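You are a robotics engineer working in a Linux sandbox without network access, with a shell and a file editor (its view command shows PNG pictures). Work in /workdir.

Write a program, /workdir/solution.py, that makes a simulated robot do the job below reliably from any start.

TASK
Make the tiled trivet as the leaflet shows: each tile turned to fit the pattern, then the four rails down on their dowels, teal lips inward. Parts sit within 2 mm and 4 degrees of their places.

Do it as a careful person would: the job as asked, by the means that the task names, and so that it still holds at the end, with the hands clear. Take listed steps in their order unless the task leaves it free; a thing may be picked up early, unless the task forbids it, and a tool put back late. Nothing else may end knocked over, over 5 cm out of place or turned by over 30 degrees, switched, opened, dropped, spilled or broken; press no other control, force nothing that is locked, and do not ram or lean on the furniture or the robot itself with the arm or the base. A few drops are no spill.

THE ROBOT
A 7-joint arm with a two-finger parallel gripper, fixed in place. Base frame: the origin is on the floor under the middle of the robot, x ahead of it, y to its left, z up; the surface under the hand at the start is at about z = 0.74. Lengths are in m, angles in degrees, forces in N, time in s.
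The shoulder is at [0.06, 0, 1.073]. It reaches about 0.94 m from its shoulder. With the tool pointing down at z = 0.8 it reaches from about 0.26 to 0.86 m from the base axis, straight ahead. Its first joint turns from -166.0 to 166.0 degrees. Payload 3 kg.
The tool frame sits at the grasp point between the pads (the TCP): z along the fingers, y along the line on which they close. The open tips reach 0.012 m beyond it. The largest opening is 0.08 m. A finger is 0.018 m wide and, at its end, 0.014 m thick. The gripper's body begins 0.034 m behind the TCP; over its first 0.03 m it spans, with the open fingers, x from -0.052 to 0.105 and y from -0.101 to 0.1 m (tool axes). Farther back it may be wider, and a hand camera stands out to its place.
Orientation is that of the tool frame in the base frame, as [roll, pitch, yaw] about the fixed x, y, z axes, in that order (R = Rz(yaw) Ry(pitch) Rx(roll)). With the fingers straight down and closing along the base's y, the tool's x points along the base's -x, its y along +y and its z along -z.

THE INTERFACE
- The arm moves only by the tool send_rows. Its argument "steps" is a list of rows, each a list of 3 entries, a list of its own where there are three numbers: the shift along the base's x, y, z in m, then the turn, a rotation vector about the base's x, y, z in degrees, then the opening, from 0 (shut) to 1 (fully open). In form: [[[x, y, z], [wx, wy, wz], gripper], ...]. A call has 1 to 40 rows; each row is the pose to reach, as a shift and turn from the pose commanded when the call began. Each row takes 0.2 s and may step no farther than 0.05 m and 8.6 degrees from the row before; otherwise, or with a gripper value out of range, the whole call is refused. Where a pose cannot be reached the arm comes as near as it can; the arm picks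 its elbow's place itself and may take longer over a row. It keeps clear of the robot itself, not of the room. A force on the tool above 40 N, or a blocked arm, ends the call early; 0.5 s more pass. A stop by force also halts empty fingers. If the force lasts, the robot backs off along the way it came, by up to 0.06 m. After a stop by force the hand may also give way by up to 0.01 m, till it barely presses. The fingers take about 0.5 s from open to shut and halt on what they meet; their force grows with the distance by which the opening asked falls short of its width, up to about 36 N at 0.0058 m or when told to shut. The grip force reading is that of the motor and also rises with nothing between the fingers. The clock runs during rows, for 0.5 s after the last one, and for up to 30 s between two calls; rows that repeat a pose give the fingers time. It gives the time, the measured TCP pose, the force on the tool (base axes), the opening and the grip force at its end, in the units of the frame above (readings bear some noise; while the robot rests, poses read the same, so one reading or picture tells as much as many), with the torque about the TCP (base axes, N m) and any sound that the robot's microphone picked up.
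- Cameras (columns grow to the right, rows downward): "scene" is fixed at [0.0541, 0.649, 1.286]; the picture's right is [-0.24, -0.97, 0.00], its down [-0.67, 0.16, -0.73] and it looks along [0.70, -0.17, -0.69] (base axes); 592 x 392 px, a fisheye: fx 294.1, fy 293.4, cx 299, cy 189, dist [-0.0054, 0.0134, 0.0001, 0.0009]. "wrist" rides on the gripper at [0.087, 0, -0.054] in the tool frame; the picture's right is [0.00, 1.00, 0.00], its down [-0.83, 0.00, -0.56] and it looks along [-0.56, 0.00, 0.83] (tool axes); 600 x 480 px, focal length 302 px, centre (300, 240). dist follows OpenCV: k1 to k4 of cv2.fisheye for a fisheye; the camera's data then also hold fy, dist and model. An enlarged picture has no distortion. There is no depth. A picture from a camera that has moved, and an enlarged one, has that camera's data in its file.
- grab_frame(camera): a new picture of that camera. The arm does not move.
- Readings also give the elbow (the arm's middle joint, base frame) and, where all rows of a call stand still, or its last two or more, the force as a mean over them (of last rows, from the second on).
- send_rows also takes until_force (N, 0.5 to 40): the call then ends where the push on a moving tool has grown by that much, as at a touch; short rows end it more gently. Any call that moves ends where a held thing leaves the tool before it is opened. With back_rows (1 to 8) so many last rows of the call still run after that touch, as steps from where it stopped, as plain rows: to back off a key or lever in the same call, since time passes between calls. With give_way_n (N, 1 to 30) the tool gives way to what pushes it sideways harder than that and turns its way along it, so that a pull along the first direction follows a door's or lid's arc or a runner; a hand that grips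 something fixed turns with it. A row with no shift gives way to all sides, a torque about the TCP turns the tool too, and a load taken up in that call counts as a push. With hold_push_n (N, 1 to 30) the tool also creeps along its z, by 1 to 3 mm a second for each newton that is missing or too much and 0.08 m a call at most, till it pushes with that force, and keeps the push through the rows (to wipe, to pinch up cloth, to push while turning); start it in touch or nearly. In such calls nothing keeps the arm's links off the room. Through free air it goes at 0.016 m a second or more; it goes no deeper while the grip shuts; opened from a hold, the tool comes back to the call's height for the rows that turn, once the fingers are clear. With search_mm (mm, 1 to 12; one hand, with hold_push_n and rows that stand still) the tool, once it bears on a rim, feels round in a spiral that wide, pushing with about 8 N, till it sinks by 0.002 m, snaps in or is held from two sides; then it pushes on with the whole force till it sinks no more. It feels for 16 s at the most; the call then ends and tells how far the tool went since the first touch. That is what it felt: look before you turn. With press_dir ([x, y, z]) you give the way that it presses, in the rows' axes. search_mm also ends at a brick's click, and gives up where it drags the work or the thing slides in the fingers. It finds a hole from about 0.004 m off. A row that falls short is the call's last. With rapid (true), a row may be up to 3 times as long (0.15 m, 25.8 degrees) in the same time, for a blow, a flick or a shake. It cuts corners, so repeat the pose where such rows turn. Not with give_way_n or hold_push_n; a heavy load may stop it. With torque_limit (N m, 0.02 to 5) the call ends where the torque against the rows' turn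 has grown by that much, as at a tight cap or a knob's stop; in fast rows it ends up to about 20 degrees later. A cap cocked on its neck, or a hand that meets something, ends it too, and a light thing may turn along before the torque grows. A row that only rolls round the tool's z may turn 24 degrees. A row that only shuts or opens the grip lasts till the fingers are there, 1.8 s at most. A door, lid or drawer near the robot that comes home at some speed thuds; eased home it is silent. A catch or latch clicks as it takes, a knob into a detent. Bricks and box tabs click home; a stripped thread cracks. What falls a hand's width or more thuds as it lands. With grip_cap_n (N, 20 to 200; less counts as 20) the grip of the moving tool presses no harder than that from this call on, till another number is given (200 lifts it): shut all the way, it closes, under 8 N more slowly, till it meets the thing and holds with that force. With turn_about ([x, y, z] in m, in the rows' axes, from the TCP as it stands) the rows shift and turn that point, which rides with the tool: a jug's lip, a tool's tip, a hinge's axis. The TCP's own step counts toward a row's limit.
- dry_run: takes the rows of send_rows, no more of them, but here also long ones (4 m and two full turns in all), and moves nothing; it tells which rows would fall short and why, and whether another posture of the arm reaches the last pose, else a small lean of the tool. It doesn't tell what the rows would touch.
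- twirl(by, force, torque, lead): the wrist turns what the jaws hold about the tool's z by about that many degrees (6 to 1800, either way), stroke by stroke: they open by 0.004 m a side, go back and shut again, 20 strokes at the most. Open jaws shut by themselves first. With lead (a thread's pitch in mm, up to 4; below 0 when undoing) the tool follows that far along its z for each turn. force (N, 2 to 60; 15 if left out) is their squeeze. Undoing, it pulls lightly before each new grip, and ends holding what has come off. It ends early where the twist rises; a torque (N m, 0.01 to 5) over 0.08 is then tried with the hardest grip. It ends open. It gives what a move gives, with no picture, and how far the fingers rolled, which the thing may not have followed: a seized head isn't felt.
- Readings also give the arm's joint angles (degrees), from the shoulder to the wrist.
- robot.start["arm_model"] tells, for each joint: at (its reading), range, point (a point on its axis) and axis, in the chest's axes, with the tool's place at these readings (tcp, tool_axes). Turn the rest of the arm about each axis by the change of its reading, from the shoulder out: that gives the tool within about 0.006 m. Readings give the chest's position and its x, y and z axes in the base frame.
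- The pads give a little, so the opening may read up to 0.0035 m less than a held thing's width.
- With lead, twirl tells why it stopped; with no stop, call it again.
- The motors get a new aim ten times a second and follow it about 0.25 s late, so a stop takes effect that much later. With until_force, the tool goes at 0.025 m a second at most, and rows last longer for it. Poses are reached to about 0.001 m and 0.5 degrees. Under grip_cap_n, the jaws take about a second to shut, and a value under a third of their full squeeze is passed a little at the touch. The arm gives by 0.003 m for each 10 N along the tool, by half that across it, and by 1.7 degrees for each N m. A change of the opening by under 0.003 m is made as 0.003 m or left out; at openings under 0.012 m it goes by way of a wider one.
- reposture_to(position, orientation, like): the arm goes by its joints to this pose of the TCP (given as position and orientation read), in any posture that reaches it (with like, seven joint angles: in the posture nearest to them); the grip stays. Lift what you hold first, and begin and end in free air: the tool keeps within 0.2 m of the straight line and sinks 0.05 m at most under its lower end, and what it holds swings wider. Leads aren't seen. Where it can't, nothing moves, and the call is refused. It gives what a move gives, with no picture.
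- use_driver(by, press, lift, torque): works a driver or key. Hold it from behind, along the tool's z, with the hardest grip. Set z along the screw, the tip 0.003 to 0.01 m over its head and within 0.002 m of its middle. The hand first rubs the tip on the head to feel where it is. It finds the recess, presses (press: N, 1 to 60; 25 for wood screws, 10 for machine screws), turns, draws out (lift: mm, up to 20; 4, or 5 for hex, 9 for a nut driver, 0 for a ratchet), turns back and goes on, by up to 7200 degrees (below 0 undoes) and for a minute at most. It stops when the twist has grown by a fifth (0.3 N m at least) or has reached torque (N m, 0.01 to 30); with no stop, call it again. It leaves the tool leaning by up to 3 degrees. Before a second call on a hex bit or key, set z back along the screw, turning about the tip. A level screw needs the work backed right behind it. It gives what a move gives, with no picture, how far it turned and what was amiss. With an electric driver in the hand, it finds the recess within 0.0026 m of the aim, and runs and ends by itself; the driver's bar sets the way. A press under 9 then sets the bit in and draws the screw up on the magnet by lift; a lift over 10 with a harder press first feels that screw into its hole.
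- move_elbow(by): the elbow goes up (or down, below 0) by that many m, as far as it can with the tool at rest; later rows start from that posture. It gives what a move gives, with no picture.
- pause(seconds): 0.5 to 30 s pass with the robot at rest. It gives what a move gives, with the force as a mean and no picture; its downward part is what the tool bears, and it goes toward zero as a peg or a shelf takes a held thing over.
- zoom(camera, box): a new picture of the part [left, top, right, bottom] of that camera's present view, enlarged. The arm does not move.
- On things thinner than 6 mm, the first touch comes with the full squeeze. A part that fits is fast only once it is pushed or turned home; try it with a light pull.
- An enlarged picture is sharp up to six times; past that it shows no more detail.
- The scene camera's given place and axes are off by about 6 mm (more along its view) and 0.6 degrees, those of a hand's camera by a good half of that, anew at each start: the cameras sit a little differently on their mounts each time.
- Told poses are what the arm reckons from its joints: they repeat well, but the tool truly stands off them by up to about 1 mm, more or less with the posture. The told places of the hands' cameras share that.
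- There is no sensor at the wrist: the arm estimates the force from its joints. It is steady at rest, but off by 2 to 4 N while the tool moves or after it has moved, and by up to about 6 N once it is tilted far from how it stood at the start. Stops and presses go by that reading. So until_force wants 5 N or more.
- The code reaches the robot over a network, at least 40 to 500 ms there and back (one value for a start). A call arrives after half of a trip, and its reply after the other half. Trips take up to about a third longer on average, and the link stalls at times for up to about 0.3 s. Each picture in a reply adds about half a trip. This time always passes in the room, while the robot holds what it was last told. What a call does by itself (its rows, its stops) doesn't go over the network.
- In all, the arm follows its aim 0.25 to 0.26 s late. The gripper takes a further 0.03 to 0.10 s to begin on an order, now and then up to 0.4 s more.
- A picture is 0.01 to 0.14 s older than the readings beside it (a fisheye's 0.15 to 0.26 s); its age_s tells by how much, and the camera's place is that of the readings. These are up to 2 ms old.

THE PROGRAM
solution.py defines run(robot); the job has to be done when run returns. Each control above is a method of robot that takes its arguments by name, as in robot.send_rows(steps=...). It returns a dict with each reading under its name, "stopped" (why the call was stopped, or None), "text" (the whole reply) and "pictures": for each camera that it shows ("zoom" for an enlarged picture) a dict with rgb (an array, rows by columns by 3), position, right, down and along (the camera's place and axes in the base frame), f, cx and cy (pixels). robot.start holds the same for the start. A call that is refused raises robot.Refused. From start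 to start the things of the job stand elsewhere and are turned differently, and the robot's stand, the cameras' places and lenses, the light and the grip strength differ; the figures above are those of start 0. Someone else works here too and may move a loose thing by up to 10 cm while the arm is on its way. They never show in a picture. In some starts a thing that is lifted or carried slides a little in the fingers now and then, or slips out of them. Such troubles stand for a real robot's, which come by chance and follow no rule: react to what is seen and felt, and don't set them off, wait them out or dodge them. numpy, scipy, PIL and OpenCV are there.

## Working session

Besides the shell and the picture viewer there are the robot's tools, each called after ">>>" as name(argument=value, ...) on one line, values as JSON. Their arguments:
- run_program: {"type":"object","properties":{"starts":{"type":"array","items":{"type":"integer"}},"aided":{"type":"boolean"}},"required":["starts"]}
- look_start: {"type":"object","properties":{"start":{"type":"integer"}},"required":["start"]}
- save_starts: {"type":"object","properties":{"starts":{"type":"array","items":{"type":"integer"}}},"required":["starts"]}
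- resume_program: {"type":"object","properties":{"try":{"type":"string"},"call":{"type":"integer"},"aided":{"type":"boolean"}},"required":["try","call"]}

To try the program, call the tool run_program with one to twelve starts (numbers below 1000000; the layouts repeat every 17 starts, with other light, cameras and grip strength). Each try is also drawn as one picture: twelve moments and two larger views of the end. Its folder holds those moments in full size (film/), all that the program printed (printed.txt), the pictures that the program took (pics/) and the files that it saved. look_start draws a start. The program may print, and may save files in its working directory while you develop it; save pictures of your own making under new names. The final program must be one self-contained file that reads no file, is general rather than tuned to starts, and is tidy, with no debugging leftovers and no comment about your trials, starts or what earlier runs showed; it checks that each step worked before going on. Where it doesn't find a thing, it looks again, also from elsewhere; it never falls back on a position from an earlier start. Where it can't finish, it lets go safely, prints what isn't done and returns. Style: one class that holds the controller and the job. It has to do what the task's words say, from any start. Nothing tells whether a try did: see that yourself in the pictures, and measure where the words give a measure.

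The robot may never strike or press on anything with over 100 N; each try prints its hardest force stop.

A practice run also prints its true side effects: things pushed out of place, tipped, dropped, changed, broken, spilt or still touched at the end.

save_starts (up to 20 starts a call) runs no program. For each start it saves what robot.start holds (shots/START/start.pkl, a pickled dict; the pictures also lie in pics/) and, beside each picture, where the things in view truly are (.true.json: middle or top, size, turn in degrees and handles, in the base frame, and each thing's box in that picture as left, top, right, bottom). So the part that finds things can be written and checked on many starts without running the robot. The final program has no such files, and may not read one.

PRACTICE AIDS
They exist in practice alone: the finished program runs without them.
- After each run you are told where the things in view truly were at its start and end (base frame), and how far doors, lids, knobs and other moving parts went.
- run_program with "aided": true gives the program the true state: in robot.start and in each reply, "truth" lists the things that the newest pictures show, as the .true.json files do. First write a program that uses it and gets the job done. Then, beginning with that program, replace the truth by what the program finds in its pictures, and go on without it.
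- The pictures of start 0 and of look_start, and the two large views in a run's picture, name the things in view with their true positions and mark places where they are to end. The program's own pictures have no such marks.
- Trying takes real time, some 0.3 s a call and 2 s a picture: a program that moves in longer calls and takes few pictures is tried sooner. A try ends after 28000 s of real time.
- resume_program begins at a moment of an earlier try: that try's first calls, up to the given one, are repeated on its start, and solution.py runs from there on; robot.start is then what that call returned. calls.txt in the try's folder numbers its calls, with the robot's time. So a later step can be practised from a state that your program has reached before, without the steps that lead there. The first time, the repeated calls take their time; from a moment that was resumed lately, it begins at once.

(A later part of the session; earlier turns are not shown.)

```bash
cd /workdir && wc -l solution.py dev/*.py && cat dev/05_job.py
```

```text
  1801 solution.py
   197 dev/01_head.py
   152 dev/02_models.py
   371 dev/03_vision.py
   143 dev/04_plan.py
   938 dev/05_job.py
     4 dev/build.py
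    88 dev/debug.py
     9 dev/drawonly.py
    22 dev/inject.py
    26 dev/inject2.py
    12 dev/inject3.py
    36 dev/lib.py
    16 dev/mkresume.py
  3815 total
class TrivetMaker:
    """Drives the robot through the job. A step that doesn't work raises RuntimeError and is planned afresh."""

    def __init__(self, robot):
        self.robot = robot
        self.troubles = RuntimeError, np.linalg.LinAlgError, robot.Refused
        self.arm = read_arm(robot.start)
        self.note(robot.start)
        self.camera_to_tool = np.linalg.inv(told_camera(robot.start["pictures"]["wrist"])) @ self.tool
        self.opening = FULL_OPENING
        self.mount = np.zeros(6)
        self.table = TABLE_HEIGHT
        self.board = None
        self.draws_left = 3
        self.stand = None
        self.wide_views = []
        self.mats = []
        self.loose = []
        self.vacated = []
        self.failures = []
        self.held = None
        self.seats = [SimpleNamespace(kind=kind, place=place, taken=None, berth=0.5 * MM * (kind == "long rail"))
                      for kind, place in leaflet_steps()]

    # ------------------------------------------------------------ the job

    def make(self):
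        try:
            self.survey()
            self.calibrate_camera()
            self.find_parts()
            self.complete([seat for seat in self.seats if seat.kind in TILES])
            self.complete(self.seats)
            print("The trivet is made.")
        except self.troubles as trouble:
            print(f"Stopped: {trouble}. Not in place:",
                  ", ".join(seat.kind for seat in self.seats if seat.taken is None) or "nothing known")
        self.finish()

    def complete(self, seats):
        for _ in range(3):
            for seat in seats:
                self.fill(seat)
            if self.review():
                return
        raise RuntimeError("parts keep leaving their places")

    def fill(self, seat):
        setbacks = 0
        for _ in range(30):
            if seat.taken is not None or setbacks >= 15:
                break
            try:
                self.work_on(seat)
            except self.troubles as trouble:
                print(f"{seat.kind}: {trouble}")
                setbacks += 1
                self.recover()
        if seat.taken is None:
            raise RuntimeError(f"a {seat.kind} could not be put in its place")

    def work_on(self, seat):
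        """Takes the next step toward filling a seat."""
        if self.held is None:
            if self.draws_left and self.overreach() > 8 * MM:
                self.draw_board()
                return
            stray = next((part for part in self.loose if self.nearly_in(seat, part)), None)
            if stray and (self.sits_well(seat, stray.T) or not self.plan_grasp(stray, seat)):
                self.loose = without(self.loose, [stray])
                self.revisit(seat)
                return
            parts = self.wanted(seat)
            plan = self.best_grasp(parts, seat) or self.second_choice(parts[0], seat)
            if plan is None:
                self.drag(parts[0])
                return
            self.take(plan, seat)
        self.held.tries_left -= 1
        if self.held.tries_left < 0:
            self.failures.append(self.board @ seat.place @ self.held.grip)
            self.set_aside()
        elif self.held.kind == seat.kind and not self.lying_in(seat) and self.plan_release(self.held.grip, seat):
            self.put(seat)
        else:
            self.set_aside()

    def recover(self):
        """Gets the hand free of the table and looks for whatever has gone astray."""
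        try:
            if self.held is not None and not self.gripping():
                self.held = None
                self.set_fingers(FULL_OPENING)
            self.rise()
            if self.held is None:
                self.search(self.tool[:3, 3])
        except self.troubles as trouble:
            print(f"While recovering: {trouble}")

    def finish(self):
        """Lets go of what is held and takes the hand away."""
        if self.held is not None and self.gripping():
            try:
                self.set_aside()
            except self.troubles:
                self.feel_down(raised(self.tool, -self.headroom(self.tool) - BOARD_THICK - CARRY_HEIGHT))
                self.release()
        self.held = None
        self.follow(glide(self.tool, self.lifted(self.tool, 0.1)))
        self.set_fingers(FULL_OPENING)

    # ------------------------------------------------------------ moving

    def note(self, reading, expected=None):
        self.reading = reading
        T = pose(reading["position"])
        T[:3, :3] = Rotation.from_euler("xyz", reading["orientation"], degrees=True).as_matrix()
        self.note_pose(T, expected)

    def note_pose(self, T, expected):
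        """The arm scatters a little about its aim, from which the next rows count; so small misses count by half."""
        self.tool = self.aim = T
        if expected is not None and near(T, expected, 1.2 * MM, 0.8):
            self.aim = moved_to(turned(turn_between(T, expected) / 2) @ T, (T + expected)[:3, 3] / 2)

    def follow(self, poses, **options):
        """Sends the tool through the poses; False if it was stopped or fell short."""
        while poses:
            turns = np.array([turn_between(self.aim, T) for T in poses[:39]])
            count = int(np.cumprod(np.linalg.norm(turns, axis=1) < 165).sum())
            rows = [[(T[:3, 3] - self.aim[:3, 3]).tolist(), turn.tolist(), self.opening / FULL_OPENING]
                    for T, turn in zip(poses[:count], turns)]
            end, poses = poses[count - 1], poses[count:]
            self.note(self.robot.send_rows(steps=rows + rows[-1:], **options), end)
            if self.reading["stopped"] or not near(self.tool, end, 0.008, 1.0 if poses else 3.0):
                return False
        return True

    def check_load(self):
        if self.held is not None and not self.gripping():
            raise RuntimeError(f"the {self.held.kind} slipped out of the fingers")

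    def require(self, arrived):
        self.check_load()
        if not arrived:
            raise RuntimeError(f"the arm didn't get through ({self.reading['stopped'] or 'it fell short'})")

    def go(self, goal, planned=None):
        """Takes the tool to a goal, from where the arm can move straight on into the planned posture."""
        planned = planned or self.best_posture(goal)
        if planned is None:
            raise RuntimeError("a place is out of reach")
        now = self.posture()
        wanted = np.clip(min(self.room(now), self.room(planned)) - 3 * MM, 0.0, 0.02)
        for way in self.ways_to(goal):
            postures = postures_along(self.arm, now, way + glide(goal, planned.tool))
            if (postures and self.strain(postures[-1]) < self.strain(planned) + 1
                    and all(self.room(posture) > wanted for posture in postures)):
                if self.follow(way) or self.reading["stopped"]:
                    return self.require(not self.reading["stopped"])
                break
        return self.go_by_joints(goal, planned, wanted)

    def go_by_joints(self, goal, planned, wanted):
        """Lifts the hand, turns the joints to the planned posture above the goal, and comes down to it."""
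        for extra in (0.03, 0.08, 0.16, 0.3):
            self.rise(extra)
            above = self.lifted(goal, extra)
            ascent = postures_along(self.arm, planned, glide(planned.tool, above))
            if not ascent:
                continue
            start, end = self.posture().joints, ascent[-1].joints
            sweep = [posture_at(self.arm, joints) for joints in np.linspace(start, end, 41)]
            if all(self.room(posture) > wanted and self.headroom(posture.tool) > 0 for posture in sweep):
                for joints in np.linspace(start, end, int(np.abs(end - start).max() / 80) + 2)[1:-1]:
                    self.reposture(posture_at(self.arm, joints).tool, joints)
                self.reposture(above, end)
                return self.require(near(above, goal, MM, 1) or self.follow(glide(self.tool, goal, 0.02)))
        raise RuntimeError("there is no free way to go")

    def reposture(self, T, like):
        angles = Rotation.from_matrix(T[:3, :3]).as_euler("xyz", degrees=True)
        self.note(self.robot.reposture_to(position=T[:3, 3].tolist(), orientation=angles.tolist(), like=like.tolist()))
        self.require(not self.reading["stopped"])

    def withdraw(self, goal):
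        """A straight move away from the work, which may fall short."""
        self.require(self.follow(glide(self.tool, goal, 0.02)) or not self.reading["stopped"])

    def rise(self, extra=0.0):
        T = self.lifted(self.tool, extra)
        if T[2, 3] > self.tool[2, 3] + MM:
            self.withdraw(T)

    def settle(self, goal, within=0.4 * MM):
        """A short straight move, repeated until the arm reads the goal."""
        for _ in range(3):
            if near(self.aim, goal, within, 0.3):
                return
            self.require(self.follow(glide(self.tool, goal, 0.015)))

    def feel_down(self, goal, force=TOUCH_FORCE):
        """Moves slowly toward the goal until the tool meets something; gives the way that was left."""
        self.follow(glide(self.tool, goal, 2 * MM), until_force=force)
        return self.tool[2, 3] - goal[2, 3]

    def set_fingers(self, opening):
        self.opening = min(opening, FULL_OPENING)
        self.note(self.robot.send_rows(steps=[[[0, 0, 0], [0, 0, 0], self.opening / FULL_OPENING]]), self.aim)

    def gripping(self):
        return self.reading["grip_width"] > 6 * MM

    def release(self):
        self.set_fingers(self.reading["grip_width"] + 2 * FINGER_ROOM)
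        self.held = None

    def posture(self):
        return posture_at(self.arm, np.array(self.reading["joint angles"]))

    def azimuth(self, position):
        return bearing(position - self.arm.shoulder)

    def radius(self, position):
        return np.linalg.norm((position - self.arm.shoulder)[:2])

    def spin_to(self, goal):
        """The turn about the vertical that takes the tool to the goal within the range of the last joint."""
        middle = self.arm.limits[6].mean()
        roll = middle + wrap(self.azimuth(goal[:3, 3]) - yaw_of(goal) - middle) - self.reading["joint angles"][6]
        rough = self.azimuth(goal[:3, 3]) - self.azimuth(self.tool[:3, 3]) - roll
        return rough + wrap(yaw_of(goal) - yaw_of(self.tool) - rough)

    def hand_points(self):
        """The hand and what it holds, in the tool's frame."""
        points = [body_points(), *finger_points(round(self.reading["grip_width"], 3))]
        if self.held is not None:
            points.append(carry(np.linalg.inv(self.held.grip), part_points(self.held.kind)))
        return np.vstack(points)

    def headroom(self, T):
        """How much higher the hand and its load are than they must be to pass over everything on the table."""
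        return carry(T, self.hand_points())[:, 2].min() - self.table - BOARD_THICK - CARRY_HEIGHT

    def lifted(self, T, extra=0.0):
        return raised(T, max(0.0, extra - self.headroom(T)))

    def arm_room(self, posture):
        return clearance(link_balls(self.arm, posture), self.leaflet_blocks()) - LINK_RADIUS

    def room(self, posture):
        """How far the arm, the hand and its load keep from the leaflet."""
        return min(self.arm_room(posture), clearance(carry(posture.tool, self.hand_points()), self.leaflet_blocks()))

    def ways_to(self, goal):
        """Ways to the goal, the plainest first: up, across with the turn made on the way or at one end, down."""
        spin = self.spin_to(goal)
        hubs = [None] if self.board is None else [None, self.board[:3, 3]]
        for extra, hub, early in product((0.0, 0.05), hubs, (None, True, False)):
            start, end = self.lifted(self.tool, extra), self.lifted(goal, extra)
            if hub is not None:
                position = np.array([hub[0], hub[1], max(start[2, 3], end[2, 3])])
            else:
                position = {None: (start + end)[:3, 3] / 2, True: start[:3, 3], False: end[:3, 3]}[early]
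            if early is None:
                turning = glide(start, end, np.inf, spin)
                halfway = moved_to(turning[(len(turning) - 1) // 2], position)
                done = spin * ((len(turning) - 1) // 2 + 1) / len(turning)
            else:
                halfway, done = moved_to(end if early else start, position), spin * early
            across = glide(start, halfway, spin=done) + glide(halfway, end, spin=spin - done)
            way = glide(self.tool, start, 0.02) + [self.lifted(T) for T in across] + glide(end, goal, 0.02)
            yield [T for before, T in zip([self.tool] + way, way) if not near(before, T, 0.05 * MM, 0.01)] or [goal]

    # ------------------------------------------------------------ what stands where

    def leaflet_blocks(self):
        if self.stand is None:
            return []
        return [block(sheet_of(self.stand), (-0.05, -SHEET_WIDTH / 2, 0), (0, SHEET_WIDTH / 2, SHEET_LENGTH)),
                block(self.stand, (-STAND_DEPTH, -SHEET_WIDTH / 2, 0), (0, SHEET_WIDTH / 2, 0.008))]

    def seated(self):
        return [SimpleNamespace(kind=seat.kind, T=self.board @ seat.taken, doubt=0.0)
                for seat in self.seats if seat.taken is not None]

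    def blocks(self, around, apart=None):
        """The solid things within a hand's span of a pose."""
        dowels = [seat.place @ pose((side * RAILS[seat.kind].hole, 0, -RAIL_THICK))
                  for seat in self.seats if seat.kind in RAILS for side in (-1, 1)]
        berth = DOWEL_RADIUS + MM
        things = [block(self.board @ T, (-berth, -berth, 0), (berth, berth, DOWEL_HEIGHT + 3 * MM)) for T in dowels]
        things += [block(part.T, *part_box(part.kind)) for part in self.loose + self.seated() if part is not apart]
        things += [block(self.board, (*-BOARD_HALF, -BOARD_THICK), (*BOARD_HALF, 0)),
                   block(self.board, (-2 * PITCH, -1.5 * PITCH, 0), (2 * PITCH, 1.5 * PITCH, RIB_HEIGHT)),
                   block(pose(self.table * UP), (-2, -2, -1), (2, 2, 0))]
        return [body for body in things if clearance(around[None, :3, 3], [body]) < 0.16] + self.leaflet_blocks()

    def lying_over(self, kind, T, depth):
        """The loose parts that reach into the shaft over a part's outline, which begins so deep under its top."""
        low, high = part_box(kind)
        shaft = [block(T, (*low[:2] + MM, -depth), (*high[:2] - MM, 0.05))]
        return [part for part in self.loose if part.T is not T and clearance(solid(part), shaft) < 0]

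    def lying_in(self, seat):
        return self.lying_over(seat.kind, self.board @ seat.place, TILE_THICK - MM)
< truncated lines 323-673 >
..., 1.2 * MM)
        self.failures += [plan.T, plan.T @ turned((0, 0, 180))]
        if self.feel_down(plan.T) > 1.5 * MM:
            raise RuntimeError(f"a finger met something beside a {part.kind}")
        self.settle(plan.T, 0.8 * MM)
        self.set_fingers(0.0)
        if abs(self.reading["grip_width"] + MM - width_of(part.kind)) > 2.5 * MM:
            self.set_fingers(plan.opening + 2 * FINGER_ROOM)
            raise RuntimeError(f"the fingers didn't close squarely on a {part.kind}")
        del self.failures[-2:]
        self.held = SimpleNamespace(kind=part.kind, grip=np.linalg.inv(part.T) @ self.tool, tries_left=3)
        self.loose = without(self.loose, [part])
        if self.lies_on_mat(part):
            self.vacated.append(part)

    def measure_grip(self, view):
        """Finds how the held part sits in the fingers; False if the view doesn't show it."""
        pads, fits = pose((0, 0, TIP - 3 * MM)), []
        for slide, pivot in product((0, 6 * MM, -6 * MM), (0, 5, -5, 11, -11)):
            slip = pads @ pose((slide, 0, 0)) @ turned((0, pivot, 0)) @ np.linalg.inv(pads)
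            if not any(part.score > 0.85 for part in fits):
                fits += filter(None, [fit_part(view, self.held.kind, self.tool @ slip @ np.linalg.inv(self.held.grip))])
        if fits:
            self.held.grip = np.linalg.inv(max(fits, key=lambda part: part.score).T) @ self.tool
        return bool(fits)

    def past_load(self, view):
        if self.held is None:
            return view
        return behind(view, [carry(self.tool @ np.linalg.inv(self.held.grip), part_points(self.held.kind) * 1.04)])

    def line_up(self, seat):
        """Brings the held part just over its seat by sight; gives the release plan, or None if there is none."""
        clear = RAIL_THICK + 2 * MM if seat.kind in RAILS else DOWEL_HEIGHT + MM
        plan = self.plan_release(self.held.grip, seat)
        self.go(self.lifted(plan.T), plan.posture)
        for attempt in range(5):
            gripped = placed = False
            for view in self.glances():
                gripped = self.measure_grip(view) or gripped
                view = self.past_load(view)
                placed = self.measure_board(view) or placed
                if gripped and placed:
                    break
            if not gripped or not (placed or self.find_board()):
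                raise RuntimeError("the part in the fingers or the board can't be made out")
            if attempt == 0:
                self.take_stock(view, carry(self.board, seat.place[:3, 3]), 0.1, self.board[2, 3] + TILE_THICK)
            former, plan = plan, self.plan_release(self.held.grip, seat)
            if plan is None or self.lying_in(seat):
                return None
            over = raised(plan.T, clear - plan.drop)
            if near(self.tool, over, 1.5 * MM, 1.0):
                return plan
            if not near(self.tool, over, 0.02, 5):
                self.go(self.lifted(over), plan.posture)
            self.settle(over, 0.6 * MM)
            if attempt and near(former.T, plan.T, 1.5 * MM, 1.0):
                return plan
        raise RuntimeError("the part doesn't come into line")

    def put(self, seat):
        """Lowers the held part into its seat and lets go."""
        plan = self.line_up(seat)
        if plan is None:
            return
        if seat.kind in RAILS:
            # A long rail passes the ends of the short ones a little outward, until the dowels guide it.
            way = pose(-seat.berth * (self.board @ seat.place)[:3, 1]) @ plan.T
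            self.settle(raised(way, RAIL_THICK + 2 * MM - plan.drop))
            self.feel_down(raised(way, max(DOWEL_HEIGHT - 2 * MM - plan.drop, 0)))
            force, highest = DOWEL_FORCE, DOWEL_HEIGHT - 4 * MM
        else:
            self.settle(raised(plan.T, max(RIB_HEIGHT + 2 * MM - plan.drop, 0)))
            force, highest = TOUCH_FORCE, GREATEST_DROP + MM
        left = self.feel_down(plan.T, force) if self.tool[2, 3] > plan.T[2, 3] + 0.5 * MM else 0.0
        self.check_load()
        if left + plan.drop > highest:
            if seat.kind == "long rail":
                on_short_rail = left + plan.drop > DOWEL_HEIGHT + MM
                seat.berth = np.clip(seat.berth + (0.5 if on_short_rail else -0.3) * MM, 0, 1.5 * MM)
            raise RuntimeError("the part met something on the way down")
        self.release()
        self.withdraw(raised(plan.T, HOVER))
        if seat.kind in RAILS:
            self.press(seat)
        self.check_seat(seat)

    def fingertip_pose(self, *points):
        """The handiest pose in which the shut fingers touch a point from above, the first one if they can."""
        yaws = yaw_of(self.tool), *(self.azimuth(points[0]) + np.arange(0, 360, 30))
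        limit, best = np.inf, None
        for point, tilt, yaw in product(points, (0, 10, -10, 20, 30, 35, 40), yaws):
            T = hand(np.zeros(3), yaw, tilt)
            T = moved_to(T, point - carry(T, (-np.sign(tilt) * FINGER_HALF, 0, TIP)))
            cost = abs(tilt) / 10 + abs(self.spin_to(T)) / 90 + np.linalg.norm(point - points[0]) / (7 * MM)
            if cost < limit and clearance(carry(T, body_points()), self.blocks(T)) > 8 * MM:
                cost += self.strain(self.best_posture(T))
                limit, best = (cost, T) if cost < limit else (limit, best)
        if best is None:
            raise RuntimeError("a part is out of the fingertips' reach")
        return best

    def touch(self, T, force):
        """Comes down with shut fingers on what should lie at the fingertips of pose T."""
        self.opening = 0.0
        self.go(raised(T, 0.02), self.best_posture(T))
        self.feel_down(raised(T, -7 * MM), force)

    def slide_to(self, goal, step, force=TOUCH_FORCE):
        self.follow(glide(self.tool, goal, step), hold_push_n=force, press_dir=(-UP).tolist())

    def back_off(self):
        self.withdraw(raised(self.tool, HOVER))
        self.set_fingers(FULL_OPENING / 2)

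    def press(self, seat):
        """Pushes a rail home."""
        self.touch(self.fingertip_pose(carry(self.board, seat.place[:3, 3])), PRESS_FORCE)
        self.back_off()

    def nudge(self, part, seat):
        """Slides a tile that rests on a rib or a neighbour into its pocket, under the fingertips."""
        target = self.board @ seat.place
        end = self.fingertip_pose(target[:3, 3])
        self.touch(part.T @ np.linalg.inv(target) @ end, TOUCH_FORCE)
        beyond = pose(unit((target - part.T)[:3, 3] * [1, 1, 0]) * MM)
        self.slide_to(beyond @ end, MM)
        self.back_off()

    def drag(self, part):
        """Draws a part that can't be gripped out into the open or within reach, under the fingertips."""
        def merit(shift):
            rooms = [min(clearance(solid(part) + share * shift, walls), 0.04) for share in (0.25, 0.5, 1)]
            radius = self.radius(part.T[:3, 3] + shift)
            return sum(rooms) - 0.3 * max(radius, 0.45) - 3 * max(radius, 0.82)

        foot = solid(part)[:, 2].min() + 3 * MM
        mats = self.mats if slope_of(part.T) < 5 else []  # a part that leans on a mat slides up onto it
        walls = [body for body in self.blocks(part.T, part) + mats if carry(body.T, body.high)[2] > foot]
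        shift = max((np.append(polar(0.04, angle), 0) for angle in range(0, 360, 20)), key=merit)
        inward = unit(carry(np.linalg.inv(part.T), self.arm.shoulder) * [1, 1, 0])
        points = carry(part.T, np.outer((0, 0.15, 0.3), inward * width_of(part.kind)))
        self.touch(self.fingertip_pose(*points), TOUCH_FORCE)
        self.slide_to(pose(shift) @ self.tool, 2 * MM)
        self.back_off()
        self.loose = without(self.loose, [part])
        self.search(self.tool[:3, 3])

    def draw_board(self):
        """Draws the board within reach, with the fingertips in a pocket on its near side or on the tile in it."""
        self.draws_left -= 1
        too_far = self.overreach()
        inward = unit((self.arm.shoulder - self.board[:3, 3]) * [1, 1, 0])
        handle = pose(inward * PITCH) @ self.board
        pockets = [seat for seat in self.seats if seat.kind in TILES]
        pocket = min(pockets, key=lambda seat: gap(self.board @ seat.place, handle) + len(self.lying_in(seat)))
        point = carry(self.board, pocket.place[:3, 3] - TILE_THICK * UP * (pocket.taken is None))
        self.touch(self.fingertip_pose(point), TOUCH_FORCE)
        self.slide_to(pose(inward * (too_far + ARM_GIVE)) @ self.tool, 2 * MM, PRESS_FORCE)
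        self.back_off()
        if not self.find_board() or self.overreach() > too_far - 3 * MM:
            raise RuntimeError("the board doesn't come nearer")

    def sits_well(self, seat, T):
        off = np.linalg.inv(self.board @ seat.place) @ T
        return max(np.linalg.norm(off[:2, 3]), abs(off[2, 3])) < 1.8 * MM and max(slope_of(off), abs(yaw_of(off))) < 2.2

    def nearly_in(self, seat, part):
        return part.kind == seat.kind and near(part.T, self.board @ seat.place, 0.012, 20)

    def look_at_seat(self, seat):
        """The part that lies in or on a seat and the view that shows it; a vague view alone doesn't fault it."""
        sighting = None
        for view in self.glances():
            if self.measure_board(behind(view, [carry(self.board @ seat.place, part_points(seat.kind) * 1.1)])):
                part = fit_part(view, seat.kind, self.board @ seat.place, holes=0)
                if part is not None:
                    sighting = part, view
                    if part.doubt < 0.6 * MM or self.sits_well(seat, part.T):
                        break
        if sighting is None:
            self.find_board()
            raise RuntimeError("it is not to be seen in its place")
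        return sighting

    def check_seat(self, seat):
        """Takes a seat for filled if its part is seen to sit well, after a nudge or two if need be."""
        part, view = self.look_at_seat(seat)
        for _ in range(3):
            if self.sits_well(seat, part.T) or seat.kind in RAILS or not self.nearly_in(seat, part):
                break
            self.nudge(part, seat)
            part, view = self.look_at_seat(seat)
        if not self.sits_well(seat, part.T):
            self.loose.append(part)
            raise RuntimeError("it didn't settle into its place")
        flat = fit(view, edges(seat.kind), self.board @ seat.place, (3 * MM, 3 * MM, 0.1 * MM), (0.01, 0.01, 3),
                   (2.5, 1, 0.7))
        seat.taken = np.linalg.inv(self.board) @ flat.T
        print(f"{seat.kind}: in place")

    def revisit(self, seat):
        self.opening = FULL_OPENING / 2
        self.go(raised(self.fingertip_pose(carry(self.board, seat.place[:3, 3])), HOVER))
        self.check_seat(seat)

    def review(self):
        """Looks over the seated parts once more, from close by where in doubt; False if any has left its seat."""
        doubtful = [seat for seat in self.seats if seat.taken is not None]
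        self.opening = 0.0
        for view in self.views_of(self.board[:3, 3], 0.24, 4, (30, 15)):
            if self.measure_board(view) or self.find_board():
                parts = [fit_part(view, seat.kind, self.board @ seat.taken, holes=0) for seat in doubtful]
                doubtful = [seat for seat, part in zip(doubtful, parts)
                            if part is None or not near(part.T, self.board @ seat.place, 4 * MM, 5)]
            if not doubtful:
                return True
        for seat in doubtful:
            seat.taken = None
            try:
                self.revisit(seat)
            except self.troubles as trouble:
                print(f"{seat.kind}: {trouble}")
                self.recover()
        return all(seat.taken is not None for seat in doubtful)

    def is_bare_table(self, points):
        """Whether the wide views show nothing but the table's wood at these points."""
        def tints(view, places):
            columns, rows = project(view, places[in_sight(view, places)]).astype(int).T
            return view.rgb[rows, columns] / (view.rgb[rows, columns].sum(1, keepdims=True) + 1)

        ring = carry(self.board, [(*polar(0.19, angle), -BOARD_THICK) for angle in range(0, 360, 5)])
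        wood = np.median(np.vstack([tints(view, ring) for view in self.wide_views]), axis=0)
        seen = [tints(view, points) for view in self.wide_views]
        return any(len(found) == len(points) and np.abs(found - wood).max() < 0.04 for found in seen)

    def free_spot(self):
        """The tool pose that lays the held part flat where it is easy to grip."""
        kind, grip = self.held.kind, self.held.grip
        low, high = part_box(kind)
        spots = [pose((*(self.arm.shoulder[:2] + polar(radius, azimuth)), self.table - low[2]), yaw_of(self.board))
                 for radius in np.arange(0.33, 0.75, 0.035) for azimuth in range(-90, 120, 4)]
        options = [(spot @ pose(yaw=turn), False) for spot in spots for turn in range(0, 360, 90)]
        options += [(pose((*part.T[:2, 3], self.table + MAT_THICK - low[2]), yaw_of(part.T) + turn), True)
                    for part in self.vacated if np.array_equal(part_box(part.kind)[0], low)
                    for turn in range(0, 360, 90 if kind in TILES else 180)]
        options.sort(key=lambda option: gap(option[0], self.tool) / 0.15 + abs(self.spin_to(option[0] @ grip)) / 60)
        apron = lattice((*low[:2] - 0.025, low[2]), (*high[:2] + 0.025, low[2]), 0.02)
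        for T, on_mat in options:
            if self.radius(T[:3, 3]) > 0.75 or not self.comfortable(T @ grip):
                continue
            blocks = self.blocks(T)
            if (clearance(carry(raised(T, 3 * MM), apron), blocks + ([] if on_mat else self.mats)) > MM
                    and clearance(carry(T, apron), self.leaflet_blocks()) > 0.05
                    and clearance(carry(T @ grip, body_points()), blocks) > 4 * MM
                    and (on_mat or self.is_bare_table(carry(T, apron)))):
                return T @ grip
        raise RuntimeError(f"there is no room to lay a {kind} down")

    def set_aside(self):
        """Lays the held part down in the open, to be gripped anew."""
        for _ in range(3):
            T = self.free_spot()
            if near(self.tool, self.lifted(T), 0.01, 10):
                break
            self.go(self.lifted(T))
            view = self.look()
            self.measure_grip(view)
            self.take_stock(self.past_load(view), T[:3, 3], 0.1)
        self.require(self.follow(glide(self.tool, raised(T, 0.014), 0.02)))
        self.feel_down(raised(T, 0.5 * MM))
        self.check_load()
        part = SimpleNamespace(kind=self.held.kind, T=self.tool @ np.linalg.inv(self.held.grip), doubt=2 * MM)
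        self.release()
        self.loose.append(part)
        self.withdraw(raised(T, HOVER))


def run(robot):
    TrivetMaker(robot).make()
```

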